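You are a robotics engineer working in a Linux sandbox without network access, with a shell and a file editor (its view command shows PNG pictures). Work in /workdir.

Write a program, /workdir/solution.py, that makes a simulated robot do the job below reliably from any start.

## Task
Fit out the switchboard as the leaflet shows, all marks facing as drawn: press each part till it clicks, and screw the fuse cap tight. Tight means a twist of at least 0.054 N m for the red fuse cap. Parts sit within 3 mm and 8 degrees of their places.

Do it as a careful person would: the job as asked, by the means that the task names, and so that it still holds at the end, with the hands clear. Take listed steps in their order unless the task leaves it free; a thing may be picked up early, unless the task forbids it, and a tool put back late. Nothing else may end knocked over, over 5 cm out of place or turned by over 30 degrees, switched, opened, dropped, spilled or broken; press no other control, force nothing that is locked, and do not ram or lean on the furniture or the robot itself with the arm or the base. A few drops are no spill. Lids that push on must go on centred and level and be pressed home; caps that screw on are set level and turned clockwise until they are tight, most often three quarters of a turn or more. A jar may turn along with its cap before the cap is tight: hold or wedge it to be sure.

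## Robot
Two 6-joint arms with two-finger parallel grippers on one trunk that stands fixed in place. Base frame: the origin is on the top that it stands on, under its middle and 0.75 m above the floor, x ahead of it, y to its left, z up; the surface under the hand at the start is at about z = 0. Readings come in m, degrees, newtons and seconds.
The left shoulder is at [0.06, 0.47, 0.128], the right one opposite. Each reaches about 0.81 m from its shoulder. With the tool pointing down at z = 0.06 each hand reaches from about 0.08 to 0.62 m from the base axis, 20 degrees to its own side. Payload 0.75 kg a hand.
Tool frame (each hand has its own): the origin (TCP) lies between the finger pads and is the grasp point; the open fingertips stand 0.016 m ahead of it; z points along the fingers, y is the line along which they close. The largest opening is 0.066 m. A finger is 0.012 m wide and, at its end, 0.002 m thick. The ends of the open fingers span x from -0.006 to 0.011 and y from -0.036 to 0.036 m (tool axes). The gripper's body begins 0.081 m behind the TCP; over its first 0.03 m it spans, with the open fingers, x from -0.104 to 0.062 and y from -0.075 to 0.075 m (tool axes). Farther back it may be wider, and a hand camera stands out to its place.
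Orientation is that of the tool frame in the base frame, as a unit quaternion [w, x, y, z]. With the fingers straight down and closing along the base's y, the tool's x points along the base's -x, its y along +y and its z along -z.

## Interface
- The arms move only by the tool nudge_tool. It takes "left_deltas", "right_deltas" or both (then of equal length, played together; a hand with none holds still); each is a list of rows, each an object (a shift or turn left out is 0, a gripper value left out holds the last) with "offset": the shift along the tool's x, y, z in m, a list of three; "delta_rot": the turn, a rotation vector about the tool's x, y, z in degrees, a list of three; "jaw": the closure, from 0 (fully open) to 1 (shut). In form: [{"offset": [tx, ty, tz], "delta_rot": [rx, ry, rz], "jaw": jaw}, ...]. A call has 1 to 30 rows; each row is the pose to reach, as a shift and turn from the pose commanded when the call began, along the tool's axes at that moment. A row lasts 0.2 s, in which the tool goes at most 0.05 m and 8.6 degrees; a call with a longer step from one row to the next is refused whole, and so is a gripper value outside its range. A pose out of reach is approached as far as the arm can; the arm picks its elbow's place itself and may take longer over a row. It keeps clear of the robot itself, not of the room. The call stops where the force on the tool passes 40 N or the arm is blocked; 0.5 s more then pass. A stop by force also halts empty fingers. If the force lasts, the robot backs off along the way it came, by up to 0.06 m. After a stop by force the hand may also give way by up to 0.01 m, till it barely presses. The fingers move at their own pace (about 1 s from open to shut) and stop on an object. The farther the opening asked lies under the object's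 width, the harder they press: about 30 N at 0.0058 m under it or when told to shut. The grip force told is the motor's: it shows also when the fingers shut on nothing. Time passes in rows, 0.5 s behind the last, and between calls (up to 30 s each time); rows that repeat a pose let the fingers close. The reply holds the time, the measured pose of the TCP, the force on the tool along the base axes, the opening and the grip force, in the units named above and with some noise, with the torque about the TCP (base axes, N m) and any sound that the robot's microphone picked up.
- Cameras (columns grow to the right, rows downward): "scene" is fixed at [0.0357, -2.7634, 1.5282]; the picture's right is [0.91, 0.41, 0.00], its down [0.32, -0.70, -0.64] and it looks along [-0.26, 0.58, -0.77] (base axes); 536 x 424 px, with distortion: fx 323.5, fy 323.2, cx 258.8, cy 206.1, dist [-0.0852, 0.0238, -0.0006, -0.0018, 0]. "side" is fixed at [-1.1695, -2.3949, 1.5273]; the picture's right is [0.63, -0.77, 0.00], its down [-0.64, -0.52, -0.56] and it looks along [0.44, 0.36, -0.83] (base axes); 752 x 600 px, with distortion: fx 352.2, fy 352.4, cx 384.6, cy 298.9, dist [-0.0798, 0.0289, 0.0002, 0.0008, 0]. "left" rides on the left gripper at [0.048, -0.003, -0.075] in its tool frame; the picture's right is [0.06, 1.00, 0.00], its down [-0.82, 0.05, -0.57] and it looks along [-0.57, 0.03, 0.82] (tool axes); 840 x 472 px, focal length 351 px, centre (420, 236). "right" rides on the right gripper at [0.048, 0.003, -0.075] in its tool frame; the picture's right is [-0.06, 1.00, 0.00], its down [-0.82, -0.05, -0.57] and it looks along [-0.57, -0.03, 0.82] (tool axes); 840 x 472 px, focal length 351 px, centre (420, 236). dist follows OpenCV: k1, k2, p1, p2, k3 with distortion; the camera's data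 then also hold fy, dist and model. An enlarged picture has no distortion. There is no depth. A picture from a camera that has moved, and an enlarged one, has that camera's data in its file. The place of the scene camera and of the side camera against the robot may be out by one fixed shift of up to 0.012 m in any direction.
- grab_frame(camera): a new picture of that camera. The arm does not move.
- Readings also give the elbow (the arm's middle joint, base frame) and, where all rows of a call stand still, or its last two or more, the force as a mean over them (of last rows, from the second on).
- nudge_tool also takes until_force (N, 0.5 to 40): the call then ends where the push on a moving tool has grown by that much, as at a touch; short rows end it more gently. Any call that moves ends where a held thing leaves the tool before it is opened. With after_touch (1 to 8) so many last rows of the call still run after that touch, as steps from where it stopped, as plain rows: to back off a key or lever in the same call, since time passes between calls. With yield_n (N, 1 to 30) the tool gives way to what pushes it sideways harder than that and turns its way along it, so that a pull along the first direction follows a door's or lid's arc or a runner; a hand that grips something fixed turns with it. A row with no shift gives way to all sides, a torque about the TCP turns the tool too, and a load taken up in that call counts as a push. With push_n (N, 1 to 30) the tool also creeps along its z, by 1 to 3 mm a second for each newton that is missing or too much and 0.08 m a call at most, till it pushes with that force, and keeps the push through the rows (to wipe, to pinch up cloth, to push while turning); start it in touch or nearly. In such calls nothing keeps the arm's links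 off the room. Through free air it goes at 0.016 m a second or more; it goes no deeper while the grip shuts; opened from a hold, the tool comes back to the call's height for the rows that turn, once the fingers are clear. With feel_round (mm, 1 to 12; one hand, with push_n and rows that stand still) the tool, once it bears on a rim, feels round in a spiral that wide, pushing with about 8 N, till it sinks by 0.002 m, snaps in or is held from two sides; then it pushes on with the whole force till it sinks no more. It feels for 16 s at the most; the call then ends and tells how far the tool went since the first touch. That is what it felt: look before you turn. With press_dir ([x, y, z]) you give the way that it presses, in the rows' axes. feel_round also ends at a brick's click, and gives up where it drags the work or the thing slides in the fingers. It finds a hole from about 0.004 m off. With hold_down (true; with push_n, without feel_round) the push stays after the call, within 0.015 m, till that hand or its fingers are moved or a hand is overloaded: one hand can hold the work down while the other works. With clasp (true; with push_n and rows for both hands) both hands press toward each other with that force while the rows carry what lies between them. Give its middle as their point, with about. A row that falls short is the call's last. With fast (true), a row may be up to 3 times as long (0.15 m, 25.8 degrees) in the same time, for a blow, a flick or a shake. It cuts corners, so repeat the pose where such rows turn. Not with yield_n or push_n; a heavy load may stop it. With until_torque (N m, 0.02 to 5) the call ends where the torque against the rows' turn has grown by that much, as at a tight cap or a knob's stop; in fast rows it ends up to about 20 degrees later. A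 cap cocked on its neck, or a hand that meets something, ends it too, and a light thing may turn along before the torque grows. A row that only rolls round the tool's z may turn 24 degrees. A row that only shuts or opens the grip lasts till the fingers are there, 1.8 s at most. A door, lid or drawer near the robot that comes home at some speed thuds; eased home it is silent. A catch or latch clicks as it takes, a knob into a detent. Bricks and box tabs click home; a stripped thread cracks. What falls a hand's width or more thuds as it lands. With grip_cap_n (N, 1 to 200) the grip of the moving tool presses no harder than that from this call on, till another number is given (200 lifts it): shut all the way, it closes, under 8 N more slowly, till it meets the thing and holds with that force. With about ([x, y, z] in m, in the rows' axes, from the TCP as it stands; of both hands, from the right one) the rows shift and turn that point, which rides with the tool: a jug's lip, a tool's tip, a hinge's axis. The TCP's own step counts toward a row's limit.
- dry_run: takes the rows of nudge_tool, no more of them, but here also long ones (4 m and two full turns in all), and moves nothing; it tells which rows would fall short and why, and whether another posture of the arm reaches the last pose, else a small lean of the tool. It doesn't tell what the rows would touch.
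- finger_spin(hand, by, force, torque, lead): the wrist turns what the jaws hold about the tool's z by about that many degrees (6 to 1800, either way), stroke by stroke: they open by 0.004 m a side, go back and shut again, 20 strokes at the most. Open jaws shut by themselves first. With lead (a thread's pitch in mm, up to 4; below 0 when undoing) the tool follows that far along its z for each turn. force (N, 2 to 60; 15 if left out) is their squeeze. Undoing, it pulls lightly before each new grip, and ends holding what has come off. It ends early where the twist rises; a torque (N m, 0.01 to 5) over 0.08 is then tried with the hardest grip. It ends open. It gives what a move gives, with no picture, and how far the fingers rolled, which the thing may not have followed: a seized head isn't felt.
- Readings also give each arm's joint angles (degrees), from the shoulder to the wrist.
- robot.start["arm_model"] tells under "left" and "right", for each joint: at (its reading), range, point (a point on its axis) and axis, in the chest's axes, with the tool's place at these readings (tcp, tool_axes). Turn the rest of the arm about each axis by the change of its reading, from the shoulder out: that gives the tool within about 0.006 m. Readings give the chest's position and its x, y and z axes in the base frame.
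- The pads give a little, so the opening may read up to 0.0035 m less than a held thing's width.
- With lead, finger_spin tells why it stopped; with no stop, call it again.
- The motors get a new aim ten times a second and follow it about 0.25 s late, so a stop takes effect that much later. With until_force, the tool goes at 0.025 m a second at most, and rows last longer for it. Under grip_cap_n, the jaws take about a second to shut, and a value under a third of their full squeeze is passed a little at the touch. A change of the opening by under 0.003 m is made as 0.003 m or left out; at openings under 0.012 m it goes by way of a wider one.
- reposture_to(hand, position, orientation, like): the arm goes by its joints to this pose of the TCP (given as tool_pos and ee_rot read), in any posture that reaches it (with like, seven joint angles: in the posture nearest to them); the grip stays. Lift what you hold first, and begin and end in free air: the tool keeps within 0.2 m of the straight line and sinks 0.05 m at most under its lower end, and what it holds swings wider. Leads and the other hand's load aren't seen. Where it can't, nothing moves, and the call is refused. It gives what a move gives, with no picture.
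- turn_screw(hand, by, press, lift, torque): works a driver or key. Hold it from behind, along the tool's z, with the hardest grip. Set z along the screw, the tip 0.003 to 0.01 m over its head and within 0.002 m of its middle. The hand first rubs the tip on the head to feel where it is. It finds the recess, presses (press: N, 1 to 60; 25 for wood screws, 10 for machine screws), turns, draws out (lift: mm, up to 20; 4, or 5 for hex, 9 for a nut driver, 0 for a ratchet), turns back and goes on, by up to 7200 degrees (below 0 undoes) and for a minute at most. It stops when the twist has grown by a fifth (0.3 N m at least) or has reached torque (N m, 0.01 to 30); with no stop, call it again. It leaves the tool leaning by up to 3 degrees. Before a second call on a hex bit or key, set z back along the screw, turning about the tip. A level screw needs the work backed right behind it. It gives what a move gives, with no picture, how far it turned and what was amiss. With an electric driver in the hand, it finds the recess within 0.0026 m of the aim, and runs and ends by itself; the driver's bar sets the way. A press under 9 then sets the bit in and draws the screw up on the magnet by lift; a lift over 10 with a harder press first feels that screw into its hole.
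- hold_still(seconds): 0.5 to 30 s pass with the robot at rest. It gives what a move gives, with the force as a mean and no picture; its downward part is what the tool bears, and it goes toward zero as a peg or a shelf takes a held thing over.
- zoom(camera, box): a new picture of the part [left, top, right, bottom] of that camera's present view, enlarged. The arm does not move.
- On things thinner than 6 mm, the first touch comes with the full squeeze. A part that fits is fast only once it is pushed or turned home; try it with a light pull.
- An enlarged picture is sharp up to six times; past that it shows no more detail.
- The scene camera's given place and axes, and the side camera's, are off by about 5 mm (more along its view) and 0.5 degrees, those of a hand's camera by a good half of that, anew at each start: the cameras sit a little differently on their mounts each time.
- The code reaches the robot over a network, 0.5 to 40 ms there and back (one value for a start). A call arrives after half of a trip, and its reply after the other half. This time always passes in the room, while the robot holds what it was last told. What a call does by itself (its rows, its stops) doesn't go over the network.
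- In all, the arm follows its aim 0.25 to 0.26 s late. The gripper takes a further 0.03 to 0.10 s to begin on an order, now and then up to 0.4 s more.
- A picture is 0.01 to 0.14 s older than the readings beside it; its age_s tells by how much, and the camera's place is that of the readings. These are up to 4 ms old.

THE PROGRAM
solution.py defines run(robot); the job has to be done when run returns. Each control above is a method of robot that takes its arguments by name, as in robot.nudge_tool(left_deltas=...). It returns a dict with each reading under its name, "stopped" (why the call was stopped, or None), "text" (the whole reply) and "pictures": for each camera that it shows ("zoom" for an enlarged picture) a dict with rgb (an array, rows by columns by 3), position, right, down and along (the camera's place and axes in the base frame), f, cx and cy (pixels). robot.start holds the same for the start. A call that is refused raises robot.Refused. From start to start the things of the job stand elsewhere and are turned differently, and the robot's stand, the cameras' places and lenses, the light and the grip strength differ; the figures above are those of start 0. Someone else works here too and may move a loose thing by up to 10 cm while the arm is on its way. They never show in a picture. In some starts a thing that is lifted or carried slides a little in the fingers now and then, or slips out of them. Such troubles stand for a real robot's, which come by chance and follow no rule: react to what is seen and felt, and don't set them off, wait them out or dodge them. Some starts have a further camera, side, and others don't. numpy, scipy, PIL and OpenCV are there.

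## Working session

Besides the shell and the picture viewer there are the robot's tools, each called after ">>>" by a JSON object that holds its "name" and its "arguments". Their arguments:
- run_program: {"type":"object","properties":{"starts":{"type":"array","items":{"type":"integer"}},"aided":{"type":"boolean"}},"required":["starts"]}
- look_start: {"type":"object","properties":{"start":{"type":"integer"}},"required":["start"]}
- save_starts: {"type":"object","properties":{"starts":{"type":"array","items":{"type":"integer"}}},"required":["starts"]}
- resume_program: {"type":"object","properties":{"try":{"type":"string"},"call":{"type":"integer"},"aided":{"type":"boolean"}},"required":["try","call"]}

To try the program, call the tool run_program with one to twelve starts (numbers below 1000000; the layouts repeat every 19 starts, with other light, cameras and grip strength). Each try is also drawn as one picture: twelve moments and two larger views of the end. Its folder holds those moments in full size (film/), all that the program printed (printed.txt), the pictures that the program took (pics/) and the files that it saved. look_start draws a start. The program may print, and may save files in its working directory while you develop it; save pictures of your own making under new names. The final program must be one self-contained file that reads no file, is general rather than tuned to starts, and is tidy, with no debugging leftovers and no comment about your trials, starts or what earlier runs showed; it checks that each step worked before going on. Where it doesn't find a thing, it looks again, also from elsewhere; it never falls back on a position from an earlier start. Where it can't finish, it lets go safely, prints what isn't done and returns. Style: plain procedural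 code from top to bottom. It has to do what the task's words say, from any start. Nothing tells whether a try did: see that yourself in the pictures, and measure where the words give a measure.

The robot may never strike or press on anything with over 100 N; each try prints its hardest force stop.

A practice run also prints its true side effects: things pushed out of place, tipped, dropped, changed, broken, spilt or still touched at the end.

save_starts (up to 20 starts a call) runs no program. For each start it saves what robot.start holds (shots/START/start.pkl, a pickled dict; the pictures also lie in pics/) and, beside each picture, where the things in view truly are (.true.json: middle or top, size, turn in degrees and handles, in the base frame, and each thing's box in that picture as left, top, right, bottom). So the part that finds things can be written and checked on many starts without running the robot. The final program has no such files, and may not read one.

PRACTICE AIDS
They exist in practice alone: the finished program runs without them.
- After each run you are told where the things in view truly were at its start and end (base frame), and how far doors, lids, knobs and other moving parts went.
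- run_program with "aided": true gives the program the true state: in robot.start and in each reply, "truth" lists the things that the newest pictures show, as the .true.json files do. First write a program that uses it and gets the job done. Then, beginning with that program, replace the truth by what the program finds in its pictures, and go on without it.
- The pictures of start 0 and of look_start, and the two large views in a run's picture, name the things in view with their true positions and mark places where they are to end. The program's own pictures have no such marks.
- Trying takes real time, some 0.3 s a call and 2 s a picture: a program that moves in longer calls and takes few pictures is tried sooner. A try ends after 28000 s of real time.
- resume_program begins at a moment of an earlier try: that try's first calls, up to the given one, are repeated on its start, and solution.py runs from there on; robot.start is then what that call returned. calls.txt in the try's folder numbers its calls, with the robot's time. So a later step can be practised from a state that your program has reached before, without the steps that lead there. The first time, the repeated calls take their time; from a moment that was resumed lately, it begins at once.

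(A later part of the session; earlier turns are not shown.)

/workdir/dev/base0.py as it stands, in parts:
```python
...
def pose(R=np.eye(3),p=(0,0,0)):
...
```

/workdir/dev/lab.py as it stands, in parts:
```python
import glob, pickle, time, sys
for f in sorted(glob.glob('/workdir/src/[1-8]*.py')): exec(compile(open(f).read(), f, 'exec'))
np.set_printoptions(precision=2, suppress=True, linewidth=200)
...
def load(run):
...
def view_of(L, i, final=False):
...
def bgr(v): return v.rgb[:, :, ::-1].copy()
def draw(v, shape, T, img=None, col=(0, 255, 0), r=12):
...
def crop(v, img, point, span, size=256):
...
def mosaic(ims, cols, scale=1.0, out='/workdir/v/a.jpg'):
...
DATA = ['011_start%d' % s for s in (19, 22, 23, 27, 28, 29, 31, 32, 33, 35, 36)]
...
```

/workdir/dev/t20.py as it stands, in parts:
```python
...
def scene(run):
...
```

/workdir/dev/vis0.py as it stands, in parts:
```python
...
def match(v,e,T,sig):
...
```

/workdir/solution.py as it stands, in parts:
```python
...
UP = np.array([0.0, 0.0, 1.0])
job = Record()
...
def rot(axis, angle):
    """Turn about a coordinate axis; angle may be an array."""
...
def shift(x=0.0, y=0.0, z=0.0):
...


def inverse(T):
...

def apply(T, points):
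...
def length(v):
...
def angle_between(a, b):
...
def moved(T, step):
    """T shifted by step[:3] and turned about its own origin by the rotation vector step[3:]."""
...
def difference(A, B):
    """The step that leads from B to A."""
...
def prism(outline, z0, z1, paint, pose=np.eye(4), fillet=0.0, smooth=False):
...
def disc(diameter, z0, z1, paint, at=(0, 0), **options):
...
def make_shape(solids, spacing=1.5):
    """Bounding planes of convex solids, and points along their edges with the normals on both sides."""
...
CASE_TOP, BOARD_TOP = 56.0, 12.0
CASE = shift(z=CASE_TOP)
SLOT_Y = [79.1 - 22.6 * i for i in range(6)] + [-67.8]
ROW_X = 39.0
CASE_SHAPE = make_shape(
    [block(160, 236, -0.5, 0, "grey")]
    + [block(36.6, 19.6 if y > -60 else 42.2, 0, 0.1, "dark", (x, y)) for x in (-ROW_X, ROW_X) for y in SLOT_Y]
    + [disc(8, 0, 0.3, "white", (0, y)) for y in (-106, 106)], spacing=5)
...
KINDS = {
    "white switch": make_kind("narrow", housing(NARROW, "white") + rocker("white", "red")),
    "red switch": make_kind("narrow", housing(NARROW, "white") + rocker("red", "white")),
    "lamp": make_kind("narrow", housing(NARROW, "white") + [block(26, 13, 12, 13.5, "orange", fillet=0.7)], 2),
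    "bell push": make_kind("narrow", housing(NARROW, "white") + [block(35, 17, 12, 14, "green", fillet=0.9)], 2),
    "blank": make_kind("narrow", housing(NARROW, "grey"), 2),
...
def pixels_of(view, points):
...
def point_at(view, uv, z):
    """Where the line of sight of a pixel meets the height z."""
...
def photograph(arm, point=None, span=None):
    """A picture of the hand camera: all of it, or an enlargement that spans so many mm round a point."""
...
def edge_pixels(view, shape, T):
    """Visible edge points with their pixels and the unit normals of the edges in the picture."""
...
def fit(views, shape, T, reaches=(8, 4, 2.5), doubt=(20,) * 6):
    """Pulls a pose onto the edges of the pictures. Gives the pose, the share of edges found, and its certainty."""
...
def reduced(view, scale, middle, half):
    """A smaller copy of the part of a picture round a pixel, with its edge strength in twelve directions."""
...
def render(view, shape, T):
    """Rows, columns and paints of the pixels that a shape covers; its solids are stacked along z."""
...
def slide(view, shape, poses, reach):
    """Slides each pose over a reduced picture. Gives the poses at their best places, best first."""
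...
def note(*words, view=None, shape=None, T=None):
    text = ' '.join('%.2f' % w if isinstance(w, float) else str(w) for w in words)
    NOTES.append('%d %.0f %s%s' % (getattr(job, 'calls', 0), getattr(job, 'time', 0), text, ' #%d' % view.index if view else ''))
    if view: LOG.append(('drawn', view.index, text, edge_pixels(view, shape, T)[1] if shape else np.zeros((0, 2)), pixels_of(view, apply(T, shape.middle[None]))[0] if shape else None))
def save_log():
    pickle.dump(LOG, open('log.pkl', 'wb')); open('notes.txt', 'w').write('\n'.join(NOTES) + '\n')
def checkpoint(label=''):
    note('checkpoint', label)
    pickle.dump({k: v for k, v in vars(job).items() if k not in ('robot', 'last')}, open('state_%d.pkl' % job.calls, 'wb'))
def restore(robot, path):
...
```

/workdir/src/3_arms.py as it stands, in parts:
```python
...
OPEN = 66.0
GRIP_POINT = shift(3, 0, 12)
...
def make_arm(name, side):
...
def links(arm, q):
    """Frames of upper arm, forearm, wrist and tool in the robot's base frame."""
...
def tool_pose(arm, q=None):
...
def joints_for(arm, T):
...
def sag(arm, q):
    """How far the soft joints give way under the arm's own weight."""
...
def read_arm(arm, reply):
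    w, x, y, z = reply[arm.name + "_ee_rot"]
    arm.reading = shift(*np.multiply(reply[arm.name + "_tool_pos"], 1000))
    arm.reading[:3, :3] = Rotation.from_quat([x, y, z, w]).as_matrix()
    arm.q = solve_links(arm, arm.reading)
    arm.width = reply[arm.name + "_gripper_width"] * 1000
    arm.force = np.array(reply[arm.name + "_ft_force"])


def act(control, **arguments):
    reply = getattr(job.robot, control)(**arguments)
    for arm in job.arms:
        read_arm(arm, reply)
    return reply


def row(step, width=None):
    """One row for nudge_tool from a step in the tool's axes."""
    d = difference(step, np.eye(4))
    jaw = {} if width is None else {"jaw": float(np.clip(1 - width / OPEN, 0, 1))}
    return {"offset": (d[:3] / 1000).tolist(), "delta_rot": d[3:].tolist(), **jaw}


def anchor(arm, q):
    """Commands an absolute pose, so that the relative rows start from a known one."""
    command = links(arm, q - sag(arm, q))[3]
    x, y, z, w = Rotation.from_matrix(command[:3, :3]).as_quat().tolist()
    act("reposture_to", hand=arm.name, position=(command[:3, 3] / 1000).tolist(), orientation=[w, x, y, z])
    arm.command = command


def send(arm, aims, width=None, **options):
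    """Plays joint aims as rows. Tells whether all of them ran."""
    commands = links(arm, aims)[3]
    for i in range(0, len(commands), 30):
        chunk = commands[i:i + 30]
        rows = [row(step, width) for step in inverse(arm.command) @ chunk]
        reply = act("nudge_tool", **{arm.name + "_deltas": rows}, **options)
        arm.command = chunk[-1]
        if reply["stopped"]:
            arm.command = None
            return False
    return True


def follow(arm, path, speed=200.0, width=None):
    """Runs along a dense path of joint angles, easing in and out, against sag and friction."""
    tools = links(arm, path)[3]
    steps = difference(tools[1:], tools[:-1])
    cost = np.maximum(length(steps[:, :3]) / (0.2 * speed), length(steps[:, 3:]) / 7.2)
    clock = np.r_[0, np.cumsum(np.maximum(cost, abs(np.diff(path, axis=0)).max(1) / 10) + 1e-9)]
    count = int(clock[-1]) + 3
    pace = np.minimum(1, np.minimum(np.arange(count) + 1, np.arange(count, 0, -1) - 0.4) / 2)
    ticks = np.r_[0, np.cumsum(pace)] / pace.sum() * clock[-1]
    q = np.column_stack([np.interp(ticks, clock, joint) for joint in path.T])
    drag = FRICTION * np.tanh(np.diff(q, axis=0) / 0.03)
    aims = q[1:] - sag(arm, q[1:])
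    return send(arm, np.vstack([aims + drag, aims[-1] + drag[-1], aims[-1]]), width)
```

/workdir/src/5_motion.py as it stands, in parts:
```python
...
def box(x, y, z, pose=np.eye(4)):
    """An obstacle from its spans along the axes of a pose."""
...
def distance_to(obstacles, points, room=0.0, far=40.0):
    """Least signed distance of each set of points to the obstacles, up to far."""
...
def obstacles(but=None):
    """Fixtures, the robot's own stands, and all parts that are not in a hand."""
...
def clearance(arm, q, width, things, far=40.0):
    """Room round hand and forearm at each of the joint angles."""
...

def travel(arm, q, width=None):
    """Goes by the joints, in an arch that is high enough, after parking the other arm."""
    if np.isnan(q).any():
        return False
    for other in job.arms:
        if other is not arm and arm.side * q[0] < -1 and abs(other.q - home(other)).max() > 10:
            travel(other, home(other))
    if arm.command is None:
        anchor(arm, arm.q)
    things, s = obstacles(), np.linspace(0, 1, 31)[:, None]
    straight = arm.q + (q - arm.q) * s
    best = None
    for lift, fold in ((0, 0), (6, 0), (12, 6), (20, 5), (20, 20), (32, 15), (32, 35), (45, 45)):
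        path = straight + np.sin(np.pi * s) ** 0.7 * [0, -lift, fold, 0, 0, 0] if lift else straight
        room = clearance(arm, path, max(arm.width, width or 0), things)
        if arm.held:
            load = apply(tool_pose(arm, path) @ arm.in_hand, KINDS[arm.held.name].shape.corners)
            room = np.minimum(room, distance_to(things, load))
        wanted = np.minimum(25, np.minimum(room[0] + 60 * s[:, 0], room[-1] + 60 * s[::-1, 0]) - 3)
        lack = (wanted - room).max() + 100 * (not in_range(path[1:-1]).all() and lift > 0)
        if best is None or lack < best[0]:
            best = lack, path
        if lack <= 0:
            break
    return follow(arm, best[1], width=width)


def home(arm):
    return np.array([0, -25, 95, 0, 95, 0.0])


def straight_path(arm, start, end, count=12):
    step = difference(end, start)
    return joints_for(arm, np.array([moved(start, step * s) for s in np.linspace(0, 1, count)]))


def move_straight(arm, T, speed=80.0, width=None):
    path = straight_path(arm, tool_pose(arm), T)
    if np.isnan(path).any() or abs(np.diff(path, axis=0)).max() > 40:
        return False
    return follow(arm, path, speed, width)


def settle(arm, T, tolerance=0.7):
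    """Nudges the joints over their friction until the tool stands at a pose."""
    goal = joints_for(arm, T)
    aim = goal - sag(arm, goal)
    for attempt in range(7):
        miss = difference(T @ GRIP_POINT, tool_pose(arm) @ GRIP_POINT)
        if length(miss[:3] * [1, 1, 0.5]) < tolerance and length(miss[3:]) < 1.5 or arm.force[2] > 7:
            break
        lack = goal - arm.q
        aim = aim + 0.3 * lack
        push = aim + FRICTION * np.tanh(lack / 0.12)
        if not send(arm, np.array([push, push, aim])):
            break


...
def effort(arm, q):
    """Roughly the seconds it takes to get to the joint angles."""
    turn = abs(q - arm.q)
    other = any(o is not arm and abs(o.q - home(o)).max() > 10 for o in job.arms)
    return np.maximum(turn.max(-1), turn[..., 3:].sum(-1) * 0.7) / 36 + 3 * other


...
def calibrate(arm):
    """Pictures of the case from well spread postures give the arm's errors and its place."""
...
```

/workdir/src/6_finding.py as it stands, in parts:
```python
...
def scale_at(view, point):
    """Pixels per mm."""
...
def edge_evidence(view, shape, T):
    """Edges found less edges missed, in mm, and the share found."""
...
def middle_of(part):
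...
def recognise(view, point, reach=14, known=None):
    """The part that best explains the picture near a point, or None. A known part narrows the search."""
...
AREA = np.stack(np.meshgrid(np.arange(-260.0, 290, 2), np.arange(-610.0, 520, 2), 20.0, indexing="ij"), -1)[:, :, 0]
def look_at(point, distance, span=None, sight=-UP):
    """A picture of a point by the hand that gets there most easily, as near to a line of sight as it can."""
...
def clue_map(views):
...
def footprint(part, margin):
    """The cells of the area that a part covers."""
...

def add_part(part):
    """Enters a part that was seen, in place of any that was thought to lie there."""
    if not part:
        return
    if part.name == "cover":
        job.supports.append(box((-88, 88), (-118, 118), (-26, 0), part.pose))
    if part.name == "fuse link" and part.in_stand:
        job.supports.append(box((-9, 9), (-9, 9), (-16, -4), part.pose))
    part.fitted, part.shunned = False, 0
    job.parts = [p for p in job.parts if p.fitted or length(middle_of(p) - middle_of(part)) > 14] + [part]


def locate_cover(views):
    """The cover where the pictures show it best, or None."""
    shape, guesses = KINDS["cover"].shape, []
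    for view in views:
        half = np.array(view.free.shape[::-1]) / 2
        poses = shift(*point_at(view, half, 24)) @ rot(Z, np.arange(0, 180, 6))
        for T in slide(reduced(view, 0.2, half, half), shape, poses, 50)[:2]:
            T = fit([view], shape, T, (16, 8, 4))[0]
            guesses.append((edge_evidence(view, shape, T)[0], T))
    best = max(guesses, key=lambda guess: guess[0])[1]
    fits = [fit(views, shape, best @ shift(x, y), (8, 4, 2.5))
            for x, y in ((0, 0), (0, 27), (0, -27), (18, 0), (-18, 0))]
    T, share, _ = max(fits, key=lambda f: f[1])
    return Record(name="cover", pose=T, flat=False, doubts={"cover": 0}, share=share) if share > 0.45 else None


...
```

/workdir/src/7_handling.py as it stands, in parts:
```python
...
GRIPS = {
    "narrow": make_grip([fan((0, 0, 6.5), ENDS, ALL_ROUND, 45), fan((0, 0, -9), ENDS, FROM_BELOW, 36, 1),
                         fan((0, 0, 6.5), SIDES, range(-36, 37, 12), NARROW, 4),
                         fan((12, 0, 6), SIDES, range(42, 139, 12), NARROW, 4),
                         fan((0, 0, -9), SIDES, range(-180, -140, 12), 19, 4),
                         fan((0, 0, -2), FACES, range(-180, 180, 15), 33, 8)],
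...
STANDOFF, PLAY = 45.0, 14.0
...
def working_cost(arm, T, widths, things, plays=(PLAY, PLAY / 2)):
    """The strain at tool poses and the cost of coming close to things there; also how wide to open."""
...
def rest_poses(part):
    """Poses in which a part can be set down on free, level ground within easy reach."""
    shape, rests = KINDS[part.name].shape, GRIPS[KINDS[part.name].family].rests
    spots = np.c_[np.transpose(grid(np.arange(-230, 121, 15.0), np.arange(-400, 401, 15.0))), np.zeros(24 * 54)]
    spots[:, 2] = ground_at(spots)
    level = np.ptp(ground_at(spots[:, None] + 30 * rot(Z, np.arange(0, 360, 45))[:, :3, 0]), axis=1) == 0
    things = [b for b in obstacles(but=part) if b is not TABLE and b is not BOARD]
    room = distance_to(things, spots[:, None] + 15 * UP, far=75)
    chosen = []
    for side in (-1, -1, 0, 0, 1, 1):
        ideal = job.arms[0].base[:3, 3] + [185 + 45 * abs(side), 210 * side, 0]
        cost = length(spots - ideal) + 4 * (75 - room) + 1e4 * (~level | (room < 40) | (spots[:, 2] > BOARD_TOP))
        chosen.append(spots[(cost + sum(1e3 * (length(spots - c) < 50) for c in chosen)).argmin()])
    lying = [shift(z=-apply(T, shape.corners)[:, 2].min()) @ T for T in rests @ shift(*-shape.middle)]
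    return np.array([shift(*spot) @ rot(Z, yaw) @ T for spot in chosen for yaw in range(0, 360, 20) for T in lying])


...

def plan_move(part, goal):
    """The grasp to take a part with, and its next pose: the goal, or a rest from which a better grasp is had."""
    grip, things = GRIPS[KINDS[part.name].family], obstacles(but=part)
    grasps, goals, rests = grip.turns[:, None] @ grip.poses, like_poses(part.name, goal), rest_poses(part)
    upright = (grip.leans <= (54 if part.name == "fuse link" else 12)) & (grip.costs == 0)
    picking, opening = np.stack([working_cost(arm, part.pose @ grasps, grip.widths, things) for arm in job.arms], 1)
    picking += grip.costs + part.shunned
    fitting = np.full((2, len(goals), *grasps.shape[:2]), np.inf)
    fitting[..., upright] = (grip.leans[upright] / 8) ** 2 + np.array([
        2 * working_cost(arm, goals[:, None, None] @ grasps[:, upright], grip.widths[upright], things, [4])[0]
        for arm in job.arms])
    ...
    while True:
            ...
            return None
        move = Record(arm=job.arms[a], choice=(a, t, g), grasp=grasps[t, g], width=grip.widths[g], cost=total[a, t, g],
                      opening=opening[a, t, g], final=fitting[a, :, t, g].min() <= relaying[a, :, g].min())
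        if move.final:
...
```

```bash
cd /workdir && cp -r src src_old && python3 - <<'EOF'
def edit(p, *pairs):
    p='/workdir/src/'+p; s=open(p).read()
    for a,b in pairs:
        assert a in s, (p,a)
        s=s.replace(a,b)
    open(p,'w').write(s)

s=open('/workdir/src/3_arms.py').read()
head=s[:s.index('def act(control')]
tail='''def act(control, **arguments):
    """Runs a control and takes in what it reports. Tells whether it ran to its end."""
    try:
        reply = getattr(job.robot, control)(**arguments)
    except job.robot.Refused as refusal:
        job.stop = str(refusal)
        note("   !! refused", job.stop)
        return False
    log_reply(control, arguments, reply)
    for arm in job.arms:
        read_arm(arm, reply)
    job.clicks += any(sound in str(reply.get("heard")) for sound in ("snap", "click"))
    job.stop = reply["stopped"] or ""
    return not job.stop


def nudge(arm, steps, width=None, **options):
    """Plays steps in the tool's axes, each from the pose commanded before, as rows."""
    jaw = {} if width is None else {"jaw": float(np.clip(1 - width / OPEN, 0, 1))}
    rows = [{"offset": (d[:3] / 1000).tolist(), "delta_rot": d[3:].tolist(), **jaw}
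            for d in difference(np.array(steps), np.eye(4))]
    return act("nudge_tool", **{arm.name + "_deltas": rows}, **options)


def anchor(arm):
    """Commands the present pose absolutely, so that the relative rows start from a known one."""
    command = links(arm, arm.q - sag(arm, arm.q))[3]
    x, y, z, w = Rotation.from_matrix(command[:3, :3]).as_quat().tolist()
    done = act("reposture_to", hand=arm.name, position=(command[:3, 3] / 1000).tolist(), orientation=[w, x, y, z],
               like=arm.joints)
    arm.command = command if done else arm.reading


def send(arm, aims, width=None, **options):
    """Plays joint aims as rows. Tells whether all of them ran."""
    if arm.command is None:
        anchor(arm)
    commands = [arm.command]
    for T in links(arm, aims)[3]:
        step = difference(T, commands[-1])
        count = int(max(length(step[:3]) / 49, length(step[3:]) / 8.4)) + 1
        commands += [moved(commands[-1], step * (k + 1) / count) for k in range(count)]
    for i in range(1, len(commands), 30):
        chunk = np.array(commands[i:i + 30])
        if not nudge(arm, inverse(arm.command) @ chunk, width, **options):
            arm.command = None
            return False
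        arm.command = chunk[-1]
    return True


'''
f=s[s.index('def follow('):].replace('width=None):','width=None, **options):').replace('aims[-1]]), width)','aims[-1]]), width, **options)')
head=head.replace('''    arm.force = np.array(reply[arm.name + "_ft_force"])''','''    arm.force, arm.joints = np.array(reply[arm.name + "_ft_force"]), list(reply[arm.name + "_joint angles"])''')
open('/workdir/src/3_arms.py','w').write(head+tail+f)

edit('5_motion.py',
('''def travel(arm, q, width=None):
    """Goes by the joints, in an arch that is high enough, after parking the other arm."""
    if np.isnan(q).any():
        return False
    for other in job.arms:
        if other is not arm and arm.side * q[0] < -1 and abs(other.q - home(other)).max() > 10:
            travel(other, home(other))
    if arm.command is None:
        anchor(arm, arm.q)
    things, s''','''HOME = np.array([0, -25, 95, 0, 95, 0.0])


def is_home(arm):
    return abs(arm.q - HOME).max() < 10


def holds(arm):
    return arm.held is not None and arm.width > arm.grip / 2


def arch(arm, q, width):
    """A path by the joints that rises high enough over everything."""
    things, s'''),
("clearance(arm, path, max(arm.width, width or 0), things)","clearance(arm, path, width, things)"),
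('''    return follow(arm, best[1], width=width)


def home(arm):
    return np.array([0, -25, 95, 0, 95, 0.0])


def straight_path(arm, start, end, count=12):
    step = difference(end, start)
    return joints_for(arm, np.array([moved(start, step * s) for s in np.linspace(0, 1, count)]))


def move_straight(arm, T, speed=80.0, width=None):
    path = straight_path(arm, tool_pose(arm), T)
    if np.isnan(path).any() or abs(np.diff(path, axis=0)).max() > 40:
        return False
    return follow(arm, path, speed, width)
''','''    return best[1]


def travel(arm, q, width=None):
    """Goes to joint angles, after parking the other arm if it may be in the way. Tells whether it got there."""
    if np.isnan(q).any():
        return False
    for other in job.arms:
        if other is not arm and arm.side * q[0] < -1 and not is_home(other):
            travel(other, HOME)
    for attempt in range(3):
        ran = follow(arm, arch(arm, q, max(arm.width, width or 0)), width=width)
        if arm.held and not holds(arm):
            return False
        if ran and abs(arm.q - q).max() < 4:
            return True
        note("   !! travel fell short", arm.q - q)
        arm.command = None
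        back_off(arm, shift(z=30) @ tool_pose(arm))
    return False


def move_straight(arm, T, speed=80.0, width=None):
    start = tool_pose(arm)
    path = joints_for(arm, np.array([moved(start, difference(T, start) * s) for s in np.linspace(0, 1, 12)]))
    if np.isnan(path).any() or abs(np.diff(path, axis=0)).max() > 40:
        return False
    return follow(arm, path, speed, width)


def back_off(arm, T):
    """Leaves a place in a straight line, also where a stop or a push has left the command unknown."""
    if arm.command is None:
        way = (inverse(tool_pose(arm)) @ T)[:3, 3]
        nudge(arm, [shift(*way * s) for s in (0.15, 0.4, 0.7, 1)])
    move_straight(arm, T)
'''),
('''    goal = joints_for(arm, T)
    aim = goal - sag(arm, goal)
    for attempt in range(7):''','''    goal = joints_for(arm, T)
    if np.isnan(goal).any() or arm.command is None or length(difference(T, tool_pose(arm))) > 10:
        return
    aim = goal - sag(arm, goal)
    for attempt in range(7):'''),
("abs(o.q - home(o)).max() > 10","not is_home(o)"))

s=open('/workdir/src/6_finding.py').read()
s=s[:s.index('def add_part(part)')]+'''def family_of(part):
    return KINDS[part.name].family


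def loose_parts():
    return [part for part in job.parts if part.seat is None]


def parts_near(point, reach):
    """The loose parts within reach of a point, the nearest first."""
    gaps = [(length((middle_of(part) - point)[:2]), i, part) for i, part in enumerate(loose_parts())]
    return [part for gap, _, part in sorted(gaps) if gap < reach]


def forget(parts):
    job.parts = [part for part in job.parts if all(part is not other for other in parts)]


def convincing(part, slack):
    least = {"wide": 0.65, "narrow": 0.55, "knob": 0.55}
    return part is not None and part.share > least.get(family_of(part), 0.45) - slack


def add_part(part):
    """Enters a part that was seen, in place of any that was thought to lie there."""
    if part.name == "cover":
        job.supports.append(box((-88, 88), (-118, 118), (-26, 0), part.pose))
    if part.name == "fuse link" and part.in_stand:
        job.supports.append(box((-9, 9), (-9, 9), (-16, -4), part.pose))
    forget([other for other in loose_parts() if length(middle_of(other) - middle_of(part)) < 14])
    part.seat = None
    job.parts.append(part)


def locate_cover(views, known=None):
    """The cover where the pictures show it best, or None. The case has the same outline and is ruled out."""
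    shape, guesses = KINDS["cover"].shape, []
    for view in views:
        half = np.array(view.free.shape[::-1]) / 2
        poses = shift(*point_at(view, half, 24)) @ rot(Z, np.arange(0, 180, 6))
        for T in slide(reduced(view, 0.2, half, half), shape, poses, 50)[:2]:
            T = fit([view], shape, T, (16, 8, 4))[0]
            guesses.append((edge_evidence(view, shape, T)[0] - 1e4 * (length(T[:2, 3]) < 100), T))
    best = max(guesses, key=lambda guess: guess[0])[1]
    fits = [fit(views, shape, best @ shift(x, y)) for x, y in ((0, 0), (0, 27), (0, -27), (18, 0), (-18, 0))]
    fits = [f for f in fits if length(f[0][:2, 3]) > 100] + ([fit(views, shape, known.pose)] if known else [])
    T, share, _ = max(fits, key=lambda f: f[1], default=(None, 0, None))
    return Record(name="cover", pose=T, flat=False, doubts={"cover": 0}, share=share) if share > 0.4 else None


def search(points, slack):
    """Looks over the bench at some points, then closely at every spot that is not accounted for.

    Each search looks from a new side. The more slack, the fainter the clues and fits that count."""
    aside = rot(Z, 137 * job.searches)[:3, 0] * (job.searches > 0)
    job.searches += 1
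    views = [view for view in (look_at(point + 30 * aside, 260) for point in points) if view]
    if not views:
        return
    cover = None if any(part.name == "cover" for part in job.parts) else locate_cover(views)
    if convincing(cover, slack):
        add_part(cover)
        note("found cover", cover.pose[:3, 3], cover.share)
    clue, last = clue_map(views), points[-1]
    for part in loose_parts():
        clue[footprint(part, 7)] = 0
    for attempt in range(40):
        heat = cv2.GaussianBlur(clue, (0, 0), 5)
        peaks = AREA[(heat >= cv2.dilate(heat, np.ones((11, 11)))) & (heat > max(0.15, 0.3 - slack / 2))]
        if not len(peaks):
            break
        last = peaks[length(peaks - last).argmin()]
        view = look_at(last, 160, 100, 0.3 * aside - UP)
        part = view and recognise(view, last, 18)
        note_seen("found" if convincing(part, slack) else "clue", last, view, part)
        if convincing(part, slack):
            add_part(part)
            clue[footprint(part, 9) | (length(AREA - last) < 8)] = 0
        else:
            clue[length(AREA - last) < 22] = 0


def search_bench(slack):
    rows = enumerate((-480, -240, 0, 240))
    search([np.array([x, y, 20.0]) for k, y in rows for x in (-150, -30, 90, 200)[::(-1) ** k]], slack)


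def search_near(point, slack):
    """Forgets what was known round a point and looks there anew."""
    note("search near", point)
    forget(parts_near(point, 45))
    search([np.r_[point[:2] + 60 * rot(Z, turn)[:2, 0], 20] for turn in (0, 120, 240)], slack)
'''
open('/workdir/src/6_finding.py','w').write(s)

edit('7_handling.py',
("picking += grip.costs + part.shunned","picking += grip.costs + shunning(part.pose @ grasps)"),
('''def plan_move(part, goal):''','''def shunning(T):
    """What it costs to repeat a grasp that has failed."""
    return sum(15.0 * ((length(T[..., :3, 3] - failed[:3, 3]) < 15) & (T[..., :3, 2] @ failed[:3, 2] > 0.97)
                       & (abs(T[..., :3, 1] @ failed[:3, 1]) > 0.9)) for failed in job.failures)


def plan_move(part, goal):'''),
("choice=(a, t, g), grasp=grasps[t, g], width=grip.widths[g], cost=total[a, t, g],\n                      opening=opening[a, t, g], final=","grasp=grasps[t, g], width=grip.widths[g], opening=opening[a, t, g],\n                      origin=part.pose, final="),
("GRIPS[KINDS[part.name].family]","GRIPS[family_of(part)]"))
EOF
cat > src/8_job.py <<'EOF'


# ---------------------------------------------------------------- taking and setting down

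def set_jaws(arm, width):
    nudge(arm, [np.eye(4)], width)


def gap_to(arm, T):
    return difference(tool_pose(arm), T)[:3]


def review(part, arm, slack):
    """Measures a loose part anew. Tells how far its outline lies from where it was thought to, or None."""
    if part.name == "cover":
        view = photograph(arm)
        seen = locate_cover([view], part)
    else:
        view = photograph(arm, middle_of(part), 90)
        seen = recognise(view, middle_of(part), 12, part)
    note_seen("review", middle_of(part), view, seen)
    if not convincing(seen, slack + 0.05):
        return None
    steps = difference(seen.pose @ GRIPS[family_of(part)].turns, part.pose)
    vars(part).update(vars(seen))
    return length(steps * [1, 1, 1, 0.4, 0.4, 0.4]).min()


def approach(part, goal, slack):
    """Brings a hand before a part and makes sure that it still lies there. Gives the move, or None."""
    for look in range(5):
        move = plan_move(part, goal)
        note("plan", part.name, *([move.arm.name, move.width, move.opening, move.final] if move else ["NONE"]))
        if not move:
            job.failures.append(shift(*middle_of(part)))
            return None
        before = part.pose @ move.grasp @ shift(z=-STANDOFF)
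        if not travel(move.arm, joints_for(move.arm, before), OPEN):
            job.failures.append(part.pose @ move.grasp)
            return None
        change = review(part, move.arm, slack)
        if change is None:
            search_near(middle_of(part), slack + 0.05)
            return None
        if change < 3 + look:
            break
    if length(difference(part.pose, move.origin)) > 3:
        move = plan_move(part, goal)
        before = move and part.pose @ move.grasp @ shift(z=-STANDOFF)
        if not move or not travel(move.arm, joints_for(move.arm, before), OPEN):
            return None
    return move


def pick_up(part, move, slack):
    """Grips a part and lifts it. Where the fingers meet something or miss it, looks over the spot anew."""
    arm, T = move.arm, part.pose @ move.grasp
    move_straight(arm, T @ shift(z=-25), width=move.opening)
    move_straight(arm, T, 50)
    settle(arm, T, 1.0)
    note("at grasp", gap_to(arm, T), arm.force)
    if length(gap_to(arm, T)) < 4:
        set_jaws(arm, 0)
        note("gripped", arm.width, job.last[arm.name + "_finger_force"])
    if not -4.5 < arm.width - move.width < 3:
        note("   !! grasp failed")
        job.failures.append(T)
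        set_jaws(arm, move.opening)
        back_off(arm, T @ shift(z=-STANDOFF))
        search_near(middle_of(part), slack + 0.05)
        return False
    arm.held, arm.grip, arm.in_hand = part, arm.width, inverse(tool_pose(arm)) @ part.pose
    arm.in_hand[1, 3] = inverse(move.grasp)[1, 3]
    move_straight(arm, shift(z=STANDOFF) @ tool_pose(arm))
    return True


def measure_held(arm):
    """Fits the part in the fingers, where it may have slid or pivoted. Tells whether it was found."""
    shape = KINDS[arm.held.name].shape
    wide = arm.held.name == "cover"
    view = photograph(arm) if wide else photograph(arm, apply(tool_pose(arm) @ arm.in_hand, shape.middle[None])[0], 75)
    view.pose = arm.mount
    reaches = (12, 6, 3) if wide else [r * scale_at(view, GRIP_POINT[:3, 3]) for r in (2, 1, 0.5, 0.3)]
    best, most, _ = fit([view], shape, arm.in_hand, reaches, (2, 1, 0.2, 1, 3, 2))
    slips = [(0, 0, 0)] + [(3 * s, 0, 0) for s in (-2, -1, 1, 2)] + [(0, 4 * s, 0) for s in (-1, 1, 2)] \
        + [(0, 0, 10 * s) for s in (-3, -2, -1, 1, 2, 3)]
    for x, z, turn in slips:
        guess = GRIP_POINT @ shift(x, 0, z) @ rot(Y, turn) @ inverse(GRIP_POINT) @ arm.in_hand
        T, share, _ = fit([view], shape, guess, reaches, (4, 1.5, 3, 2, 10, 3))
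        if share - 0.04 > most:
            best, most = T, share - 0.04
    note("in hand", difference(best, arm.in_hand), most, view=view, shape=shape, T=best)
    if most > 0.3:
        arm.in_hand = best
    return most > 0.3


def workable(arm, T):
    return np.isfinite(working_cost(arm, T[None], round(arm.width), obstacles(), [4])[0][0])


def let_go(arm, opening):
    T = tool_pose(arm)
    arm.held.pose, arm.held = T @ arm.in_hand, None
    set_jaws(arm, opening)
    back_off(arm, T @ shift(z=-STANDOFF))


def set_down(move, place):
    """Lays the held part down at a pose, or as near to it as the part's seat in the fingers allows."""
    arm, part = move.arm, move.arm.held
    there = travel(arm, joints_for(arm, shift(z=30) @ place @ move.grasp))
    if not holds(arm):
        return
    measure_held(arm)
    T = place @ inverse(arm.in_hand)
    if not there or not workable(arm, T):
        corners = apply(tool_pose(arm) @ arm.in_hand, KINDS[part.name].shape.corners)
        T = shift(z=-distance_to(obstacles(), corners, far=150.0)) @ tool_pose(arm)
    move_straight(arm, T, 50)
    settle(arm, T, 1.2)
    note("set down", gap_to(arm, T), arm.force, arm.width)
    if holds(arm):
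        let_go(arm, move.width + PLAY)


def look_for_dropped(arm, slack):
    """Where a part has slipped out of the fingers, looks for it under the hand."""
    if arm.held:
        note("   !! dropped", arm.held.name, tool_pose(arm)[:3, 3])
        forget([arm.held])
        arm.held, spot = None, (tool_pose(arm) @ GRIP_POINT)[:3, 3]
        back_off(arm, shift(z=30) @ tool_pose(arm))
        search_near(spot, slack + 0.05)


# ---------------------------------------------------------------- fitting parts

LINK_TOP = make_shape([disc(5.8, 0, 10, "white"), disc(6, 10, 16, "metal", fillet=0.6)])


def locate_case(arm):
    """Follows the case, which has some play between its cleats."""
    built = [(np.eye(4), CASE_SHAPE)] + [(p.seat, KINDS[p.name].shape) for p in job.parts if p.seat is not None]
    shape = make_shape([prism(s.outline, s.z0, s.z1, s.paint, T @ s.pose, s.fillet, s.smooth)
                        for T, piece in built for s in piece.solids if s.z1 >= 0], 4)
    view = photograph(arm)
    v, u, _ = render(view, KINDS[arm.held.name].shape, tool_pose(arm) @ arm.in_hand)
    view.free[v, u] = 0
    view.free = cv2.erode(view.free, np.ones((7, 7)))
    fits = [fit([view], shape, job.case, reaches, (3, 3, 0.3, 0.1, 0.1, 1)) for reaches in ((6, 3, 2), (24, 12, 6, 3, 2))]
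    T, share, _ = max(fits, key=lambda f: f[1])
    note("case", difference(T, CASE), share, view=view, shape=shape, T=T)
    if share > 0.3:
        job.case = shift(*T[:2, 3], CASE_TOP) @ rot(Z, difference(T, CASE)[5])
        for part in job.parts:
            if part.seat is not None:
                part.pose = job.case @ part.seat


def press(arm, force, seconds, **options):
    """Pushes straight down with a force."""
    down = tool_pose(arm)[:3, :3].T @ -UP
    nudge(arm, [np.eye(4)] * round(5 * seconds), push_n=force, press_dir=down.tolist(), **options)
    arm.command = None


def lower_in(move, high, low, aim, blocked):
    """Lines the held part up over its seat and lowers it, feeling for the way where it lands on a rim.

    The numbers are heights over the seat: to measure at, to line up at, to aim at, and that of the rim.
    Gives the pose of the tool with the part seated, or None."""
    arm = move.arm
    for attempt in range(4):
        if not travel(arm, joints_for(arm, shift(z=high) @ job.case @ move.seat @ inverse(arm.in_hand))) \
                or not measure_held(arm):
            return None
        locate_case(arm)
        T = job.case @ move.seat @ inverse(arm.in_hand)
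        if not workable(arm, shift(z=low) @ T):
            return None
        move_straight(arm, shift(z=low) @ T, 45)
        settle(arm, shift(z=low) @ T, 0.6)
        note("hover", gap_to(arm, shift(z=low) @ T), arm.force, arm.q)
        if holds(arm) and length(gap_to(arm, shift(z=low) @ T)) < 3:
            move_straight(arm, shift(z=aim) @ T, 25)
            note("down", gap_to(arm, T), arm.force)
            if holds(arm) and gap_to(arm, T)[2] > blocked:
                press(arm, 8, 1, feel_round=3)
                note("   !! felt", gap_to(arm, T), arm.force)
        if not holds(arm):
            return None
        if gap_to(arm, T)[2] < blocked:
            return T
        back_off(arm, shift(z=high) @ T)
    return None


def mark_fitted(part, seat):
    part.seat, part.pose = seat, job.case @ seat
    return True


def press_with_tips(move, part, top, spread):
    """Presses a part that was let go home with the ends of the fingers. Tells whether it sits."""
    arm, clicks, closing = move.arm, job.clicks, move.grasp[:3, 1]
    tips = np.eye(4)
    tips[:3, :3] = np.c_[np.cross(UP, closing), closing, -UP]
    T = job.case @ move.seat @ shift(z=top) @ tips @ shift(-3, 0, -16.5)
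    for attempt in range(3):
        move_straight(arm, shift(z=22) @ T, width=spread)
        settle(arm, shift(z=22) @ T, 1.0)
        move_straight(arm, shift(z=3) @ T, 25)
        note("tips", gap_to(arm, T), arm.force)
        if gap_to(arm, T)[2] > 7.5:
            press(arm, 6, 1, feel_round=2)
        if gap_to(arm, T)[2] < 7.5:
            press(arm, 30, 3)
        height = gap_to(arm, T)[2]
        note("pressed", gap_to(arm, T), arm.force)
        back_off(arm, shift(z=35) @ T)
        if job.clicks > clicks:
            return mark_fitted(part, move.seat)
    part.pose = shift(z=height) @ job.case @ move.seat
    return height < 2.5 and mark_fitted(part, move.seat)


def click_in(move, heights, top, spread):
    """Sets a part in and presses it till it clicks: in the grip first, then with the ends of the fingers."""
    arm, part, clicks = move.arm, move.arm.held, job.clicks
    T = lower_in(move, *heights)
    if T is None:
        return False
    for force in (20, 28):
        if job.clicks == clicks:
            press(arm, force, 2.4)
            note("pushed", force, gap_to(arm, T), arm.force, job.clicks - clicks)
    let_go(arm, move.width + 8)
    return mark_fitted(part, move.seat) if job.clicks > clicks else press_with_tips(move, part, top, spread)


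def fit_module(move):
    return click_in(move, (42, 21.5, 6, 14), 12, 39)


def fit_knob(move):
    return click_in(move, (32, 12, 3, 7.5), 16, 14)


def fit_cover(move):
    """The fingers have no room down between the modules, so the cover drops its last bit."""
    part = move.arm.held
    if lower_in(move, 18, 6.5, -2, 0.5) is None:
        return False
    let_go(move.arm, move.width + 6)
    move.seat = shift(z=-COVER_DROP) @ move.seat
    return press_with_tips(move, part, 8, 8)


def fit_link(move):
    arm, part = move.arm, move.arm.held
    T = lower_in(move, 36, 19, 4, 11)
    if T is None:
        return False
    press(arm, 5, 2)
    note("pushed", gap_to(arm, T), arm.force)
    let_go(arm, move.width + 8)
    upright = job.case @ shift(*move.seat[:3, 3])
    view = photograph(arm, upright[:3, 3], 70)
    seen, share, _ = fit([view], LINK_TOP, upright, (12, 6, 3), (1, 1, 2, 3, 3, 1))
    note("link", difference(seen, upright), share, view=view, shape=LINK_TOP, T=seen)
    return share > 0.3 and length(difference(seen, upright)[:3]) < 4 and mark_fitted(part, move.seat)


def fit_cap(move):
    """Sets the cap on its neck and turns it, stroke by stroke, till it has twice stopped the wrist."""
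    arm, part = move.arm, move.arm.held
    T = lower_in(move, 38, 23, -1, 2.5)
    if T is None:
        return False
    press(arm, 5, 1.6)
    note("pushed", gap_to(arm, T), arm.force)
    start, roll = tool_pose(arm), arm.q[5]
    axis = shift(*(start @ arm.in_hand)[:2, 3])

    def rolling(end):
        return joints_for(arm, axis @ rot(Z, roll - np.linspace(arm.q[5], end, 30)) @ inverse(axis) @ start)

    stops = 0
    for stroke in range(12):
        if arm.q[5] > 125:
            path = rolling(-150)
            set_jaws(arm, 32)
            follow(arm, path)
            settle(arm, tool_pose(arm, path[-1]))
            set_jaws(arm, 0)
        before = arm.q[5]
        follow(arm, rolling(150), until_torque=0.15)
        stops = (stops + 1 if arm.q[5] - before < 45 else 1) if "torque" in job.stop else 0
        note("turned", arm.q[5] - before, stops, job.last[arm.name + "_moment"], arm.force, arm.width, tool_pose(arm)[2, 3])
        if stops == 2 or not holds(arm):
            break
    let_go(arm, 32)
    return stops == 2 and mark_fitted(part, shift(z=-2.5) @ move.seat)


# ---------------------------------------------------------------- the job

COVER_DROP = 10.0
FITTINGS = {"narrow": fit_module, "wide": fit_module, "cover": fit_cover, "link": fit_link, "cap": fit_cap,
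            "knob": fit_knob}
FAR_ROW = ["white switch"] * 6 + ["regulator"]
NEAR_ROW = ["lamp", "fuse holder", "blank", "bell push", "charging port", "red switch", "outlet"]
STEPS = [(name, shift(ROW_X, y)) for name, y in zip(FAR_ROW, SLOT_Y)] \
    + [(name, shift(-ROW_X, y)) for name, y in zip(NEAR_ROW, SLOT_Y)] \
    + [("cover", shift(z=COVER_DROP)), ("fuse link", shift(-ROW_X, SLOT_Y[1], 19)),
       ("fuse cap", shift(-ROW_X, SLOT_Y[1], 15)), ("knob", shift(ROW_X, SLOT_Y[6], 12))]


def take_stock():
    """Searches the bench, at least twice over, until there is a part for every step."""
    wanted = [KINDS[name].family for name, _ in STEPS]
    for sweep in range(4):
        search_bench(0.07 * sweep)
        found = [family_of(part) for part in job.parts]
        checkpoint("sweep %d: %d parts" % (sweep, len(found)))
        if sweep and all(found.count(family) >= wanted.count(family) for family in wanted):
            return


def choose(name):
    """The loose part that is likeliest to be the named one and easiest to take, or None."""
    def cost(part):
        failures = sum(length(T[:3, 3] - middle_of(part)) < 25 for T in job.failures)
        return part.doubts[name] + 10 * failures + 0.01 * angle_between(part.pose[:3, 2], UP) - 0.001 * part.pose[1, 3]

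    return min((part for part in loose_parts() if name in part.doubts), key=cost, default=None)


def find(name, slack):
    """Chooses a part, searching the bench anew while none looks like the named one."""
    for sweep in range(3):
        part = choose(name)
        if part and part.doubts[name] < 60 * (1 + 20 * slack):
            return part
        if sweep:
            forget(loose_parts())
        note("   !! searching bench for", name)
        search_bench(slack + 0.07 * (sweep + 1))
    return choose(name)


def make_room(part, slack):
    """Sets aside the nearest neighbour of a part that can't be reached."""
    for other in parts_near(middle_of(part), 80)[1:]:
        move = other.name not in ("cover", "fuse link") and approach(other, rest_poses(other)[0], slack)
        if move and pick_up(other, move, slack):
            set_down(move, move.target)
            look_for_dropped(move.arm, slack)
            return
    search_near(middle_of(part), slack + 0.05)


def install(name, seat):
    """Finds a part, turns it over as need be, and fits it. Tells whether it sits."""
    checkpoint("==== " + name)
    for attempt in range(14):
        slack = 0.015 * attempt
        part = find(name, slack)
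        if not part:
            return False
        move = approach(part, job.case @ seat, slack)
        if not move:
            if choose(name) is part and not plan_move(part, job.case @ seat):
                make_room(part, slack)
            continue
        if part.name != name and move.final:
            part.doubts = {part.name: 0}
        if part.name != name and choose(name) is not part or not pick_up(part, move, slack):
            continue
        move.seat = inverse(job.case) @ move.target
        if move.final and holds(move.arm) and FITTINGS[family_of(part)](move):
            return True
        if holds(move.arm):
            set_down(move, move.origin if move.final else move.target)
        look_for_dropped(move.arm, slack)
    return False


def run(robot):
    job.robot, job.case, job.parts, job.failures, job.clicks, job.searches = robot, CASE, [], [], 0, 0
    job.arms = [make_arm("left", 1), make_arm("right", -1)]
    job.supports = [box((-230, 230), (-600, 420), (0, 36))]  # stands in for the parts until they are found
    done = 0
    if all(calibrate(arm) for arm in job.arms):
        job.supports = []
        take_stock()
        while done < len(STEPS) and install(*STEPS[done]):
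            done += 1
    for arm in job.arms:
        travel(arm, HOME, OPEN)
    left = [name for name, _ in STEPS[done:]]
    print("Not done: " + ", ".join(left) if left else "All parts are fitted and the fuse cap is tight.")
EOF
cat > dev/log.py <<'EOF'


import pickle, time, re, traceback
np.set_printoptions(precision=1, suppress=True, linewidth=200)
LOG, NOTES = [], []
_make_view, _run = make_view, run
def snap(arm): return dict(name=arm.name, q=arm.q.copy(), width=arm.width, cal=arm.calibration.copy(), nominal=arm.nominal_mount)
def log_reply(control, kw, r):
    job.time = r['time_s']; job.last = r; job.calls = getattr(job, 'calls', 0) + 1
    LOG.append(('act', control, kw, {k: v for k, v in r.items() if k not in ('pictures', 'text')}))
    extra = [l for l in r['text'].split('\n') if not re.match(r'(left|right)[_ ]|time_s|chest|heard: snap$', l)]
    if r['stopped'] or extra: note('   !!', control, str(r['stopped'])[:110], str([l for l in extra if not l.startswith(('stop', 'the call'))])[:140])
def make_view(arm, picture):
    v = _make_view(arm, picture); v.index = len(LOG); job.calls = getattr(job, 'calls', 0) + 1
    LOG.append(('view', snap(arm), {k: (cv2.imencode('.jpg', x[:, :, ::-1], [1, 93])[1] if k == 'rgb' else x) for k, x in picture.items()}, getattr(job, 'tag', None), getattr(job, 'time', 0)))
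    return v
def note(*words, view=None, shape=None, T=None):
    text = ' '.join('%.2f' % w if isinstance(w, float) else str(w) for w in words)
    NOTES.append('%d %.0f %s%s' % (getattr(job, 'calls', 0), getattr(job, 'time', 0), text, ' #%d' % view.index if view else ''))
    if view: LOG.append(('drawn', view.index, text, edge_pixels(view, shape, T)[1] if shape else np.zeros((0, 2)), pixels_of(view, apply(T, shape.middle[None]))[0] if shape else None))
def note_seen(word, point, view, part):
    if not part: return note(word, 'nothing', point, view=view)
    note(word, part.name, middle_of(part), 't%.0f' % angle_between(part.pose[:3, 2], UP), 'd%.1f' % length((middle_of(part) - point)[:2]), part.share, sorted(round(d) for d in part.doubts.values())[1:2], view=view, shape=KINDS[part.name].shape, T=part.pose)
def save_log():
    pickle.dump(LOG, open('log.pkl', 'wb')); open('notes.txt', 'w').write('\n'.join(NOTES) + '\n')
def checkpoint(label=''):
    note('checkpoint', label)
    pickle.dump({k: v for k, v in vars(job).items() if k not in ('robot', 'last')}, open('state_%d.pkl' % job.calls, 'wb'))
def restore(robot, path):
    vars(job).update(pickle.load(open(path, 'rb'))); job.robot = robot; job.last = robot.start
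def run(robot):
    try: _run(robot)
    except Exception: note('   !! CRASH', traceback.format_exc()); raise
    finally: save_log()
EOF
cat > mk.sh <<'EOF'
#!/bin/bash
# mk.sh dev [extra files]  -> logging build;  mk.sh final -> clean build
cd /workdir
if [ "$1" = final ]; then cat src/[1-8]*.py | grep -vE '^\s*(note|note_seen|checkpoint|log_reply)\(' > solution.py
else shift; cat src/[1-8]*.py dev/log.py "$@" > solution.py; fi
python3 -m pyflakes solution.py 2>/dev/null; python3 -c "import ast;ast.parse(open('solution.py').read())"; wc -l solution.py
EOF
./mk.sh dev; sed -i 's/^np.set_printoptions(precision=2.*/&\nnote = note_seen = checkpoint = log_reply = lambda *a, **k: None\njob.failures, job.case, job.searches = [], CASE, 0/' dev/lab.py
cat dev/t20.py | head -12 | cut -c1-220
```

```text
1684 solution.py
exec(open('/workdir/dev/lab.py').read())
import os
def scene(run):
    L=load(run);f=f'/workdir/v/{run}.pkl'
    if not os.path.exists(f):
        by={};P=[]
        for i,e in enumerate(L):
            if e[0]=='view' and isinstance(e[3],tuple): by.setdefault((e[3][1][0],tuple(e[3][1][1])),[]).append(i)
        for (n,p),idx in by.items():
            if n not in NAME or len(idx)!=3 or 'cover' in n or 'link' in n: continue
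            v=view_of(L,idx[1]);p=np.array(p);r=recognise(v,point_at(v,pixels_of(v,p[None])[0],20));P.append((NAME[n],r.pose))
        pickle.dump(P,open(f,'wb'))
```

```bash
cd /workdir && cat > dev/t27.py <<'EOF'
exec(open('/workdir/dev/t20.py').read().split("GOAL=")[0])
note=lambda *a,**k: print(*a)
L=load('016_start3');st=pickle.load(open('runs/016_start3/state_759.pkl','rb'))
job.case=st['case'];job.parts=st['parts'];job.supports=st['supports']
for p in job.parts:
    if not p.fitted: p.seat=None
v=view_of(L,84);up=job.case@shift(-ROW_X,SLOT_Y[1],19)
seen,share,_=fit([v],LINK_TOP,up,(12,6,3),(1,1,2,3,3,1));print('link top',difference(seen,up),share,v.focal)
for i in (159,):
    v=view_of(L,i);print('no link',fit([v],LINK_TOP,up,(12,6,3),(1,1,2,3,3,1))[1])
v=view_of(L,67);arm=v.arm;arm.held=[p for p in job.parts if p.name=='fuse link'][0];arm.in_hand=inverse(GRIPS['link'].poses[16]);photograph=lambda *a:view_of(L,67)
t=time.process_time();print(measure_held(arm),time.process_time()-t)
photograph=lambda *a:view_of(L,69);arm=view_of(L,69).arm;arm.held=[p for p in job.parts if p.name=='fuse link'][0];arm.in_hand=inverse(GRIPS['link'].poses[16]);arm.held.seat=None;locate_case(arm)
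print('cover on case view', (lambda c:c and (c.pose[:3,3],c.share))(locate_cover([view_of(L,69)])), (lambda c:c and (c.pose[:3,3],c.share))(locate_cover([view_of(L,0)])))
c=locate_cover([view_of(L,4)]);print(c.pose[:3,3],c.share)
c=locate_cover([view_of(L,30)],Record(pose=job.case@shift(z=4)));print('released',c.pose[:3,3],c.share)
for run in DATA[:6]:
    L=scene(run);V=views(L,lambda t:t=='survey');known=job.parts;job.parts=[]
    for p in known: p.seat=None;p.in_stand=True;add_part(p)
    clue=clue_map(V)
    for p in job.parts: clue[footprint(p,7)]=0
    heat=cv2.GaussianBlur(clue,(0,0),5);pk=(heat>=cv2.dilate(heat,np.ones((11,11))))&(heat>0.15)
    print(run,len(job.parts),[(int(p[0]),int(p[1]),round(float(h),2)) for p,h in zip(AREA[pk],heat[pk])][:7])
EOF
python3 dev/t27.py 2>&1 | tail -20 | cut -c1-250
```

```text
link top [-0.47  0.77 -0.12  0.89  0.73  0.05] 0.551734340508481 782.4
no link 0.08627220851343262
in hand [ -7.44  -0.01  -1.99  -0.7  -30.97  -0.78] 0.6137026259822936
True 0.10066061800000004
case [ 1.51 -1.67 -0.31  0.07  0.12 -0.02] 0.5647784575312079
cover on case view None None
[ 59.72 284.84  26.23] 0.6590993693028564
released [ 1.95 -1.98 57.89] 0.43741444683711683
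011_start19 17 [(-72, 404, 0.74), (-44, 138, 0.21), (156, 88, 0.27)]
011_start22 18 [(-46, 138, 0.21), (120, 46, 0.2), (136, -74, 0.24)]
011_start23 18 [(-48, 138, 0.24), (18, -392, 0.18), (68, 140, 0.18), (288, 266, 0.17)]
011_start27 18 [(-48, 140, 0.22), (36, 142, 0.19), (88, 126, 0.37), (136, 136, 0.28)]
011_start28 18 [(-48, 138, 0.21), (108, 24, 0.19)]
011_start29 18 [(-48, 138, 0.26), (72, 138, 0.17), (88, -26, 0.19), (88, 14, 0.18), (106, 66, 0.15), (114, 150, 0.2), (158, 150, 0.18)]
```

```bash
cd /workdir && cat > dev/t28.py <<'EOF'
exec(open('/workdir/dev/lab.py').read())
L=load('016_start3');v=view_of(L,67);arm=v.arm;v.pose=arm.mount;shape=KINDS['fuse link'].shape;H=inverse(GRIPS['link'].poses[16])
reaches=[r*scale_at(v,GRIP_POINT[:3,3]) for r in (2,1,.5,.3)];ims=[]
for g,d in ((0,(2,1,.2,1,3,2)),(0,(4,1.5,3,2,10,3)),(-30,(4,1.5,3,2,10,3))):
    T,s,_=fit([v],shape,GRIP_POINT@rot(Y,g)@inverse(GRIP_POINT)@H,reaches,d);print(difference(T,H),s)
    im=draw(v,shape,T,np.clip(bgr(v)*1.8,0,255).astype(np.uint8),r=10);im[v.free==0]//=2;ims.append(crop(v,im,T[:3,3],36,400))
v=view_of(L,59);r=recognise(v,np.array([-71,175,28.]),12);ims.append(crop(v,draw(v,KINDS['link in its stand'].shape,r.pose,r=8),r.pose[:3,3],40,400))
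mosaic(ims,4)
EOF
python3 dev/t28.py
```

```text
[ 0.36 -0.18 -0.01  0.17 -0.84  0.01] 0.503543489645612
[ 1.55 -0.37 -2.71  0.1  -1.63 -0.05] 0.5567917625725171
[ -7.44  -0.01  -1.99  -0.7  -30.97  -0.78] 0.6537026259822937
```

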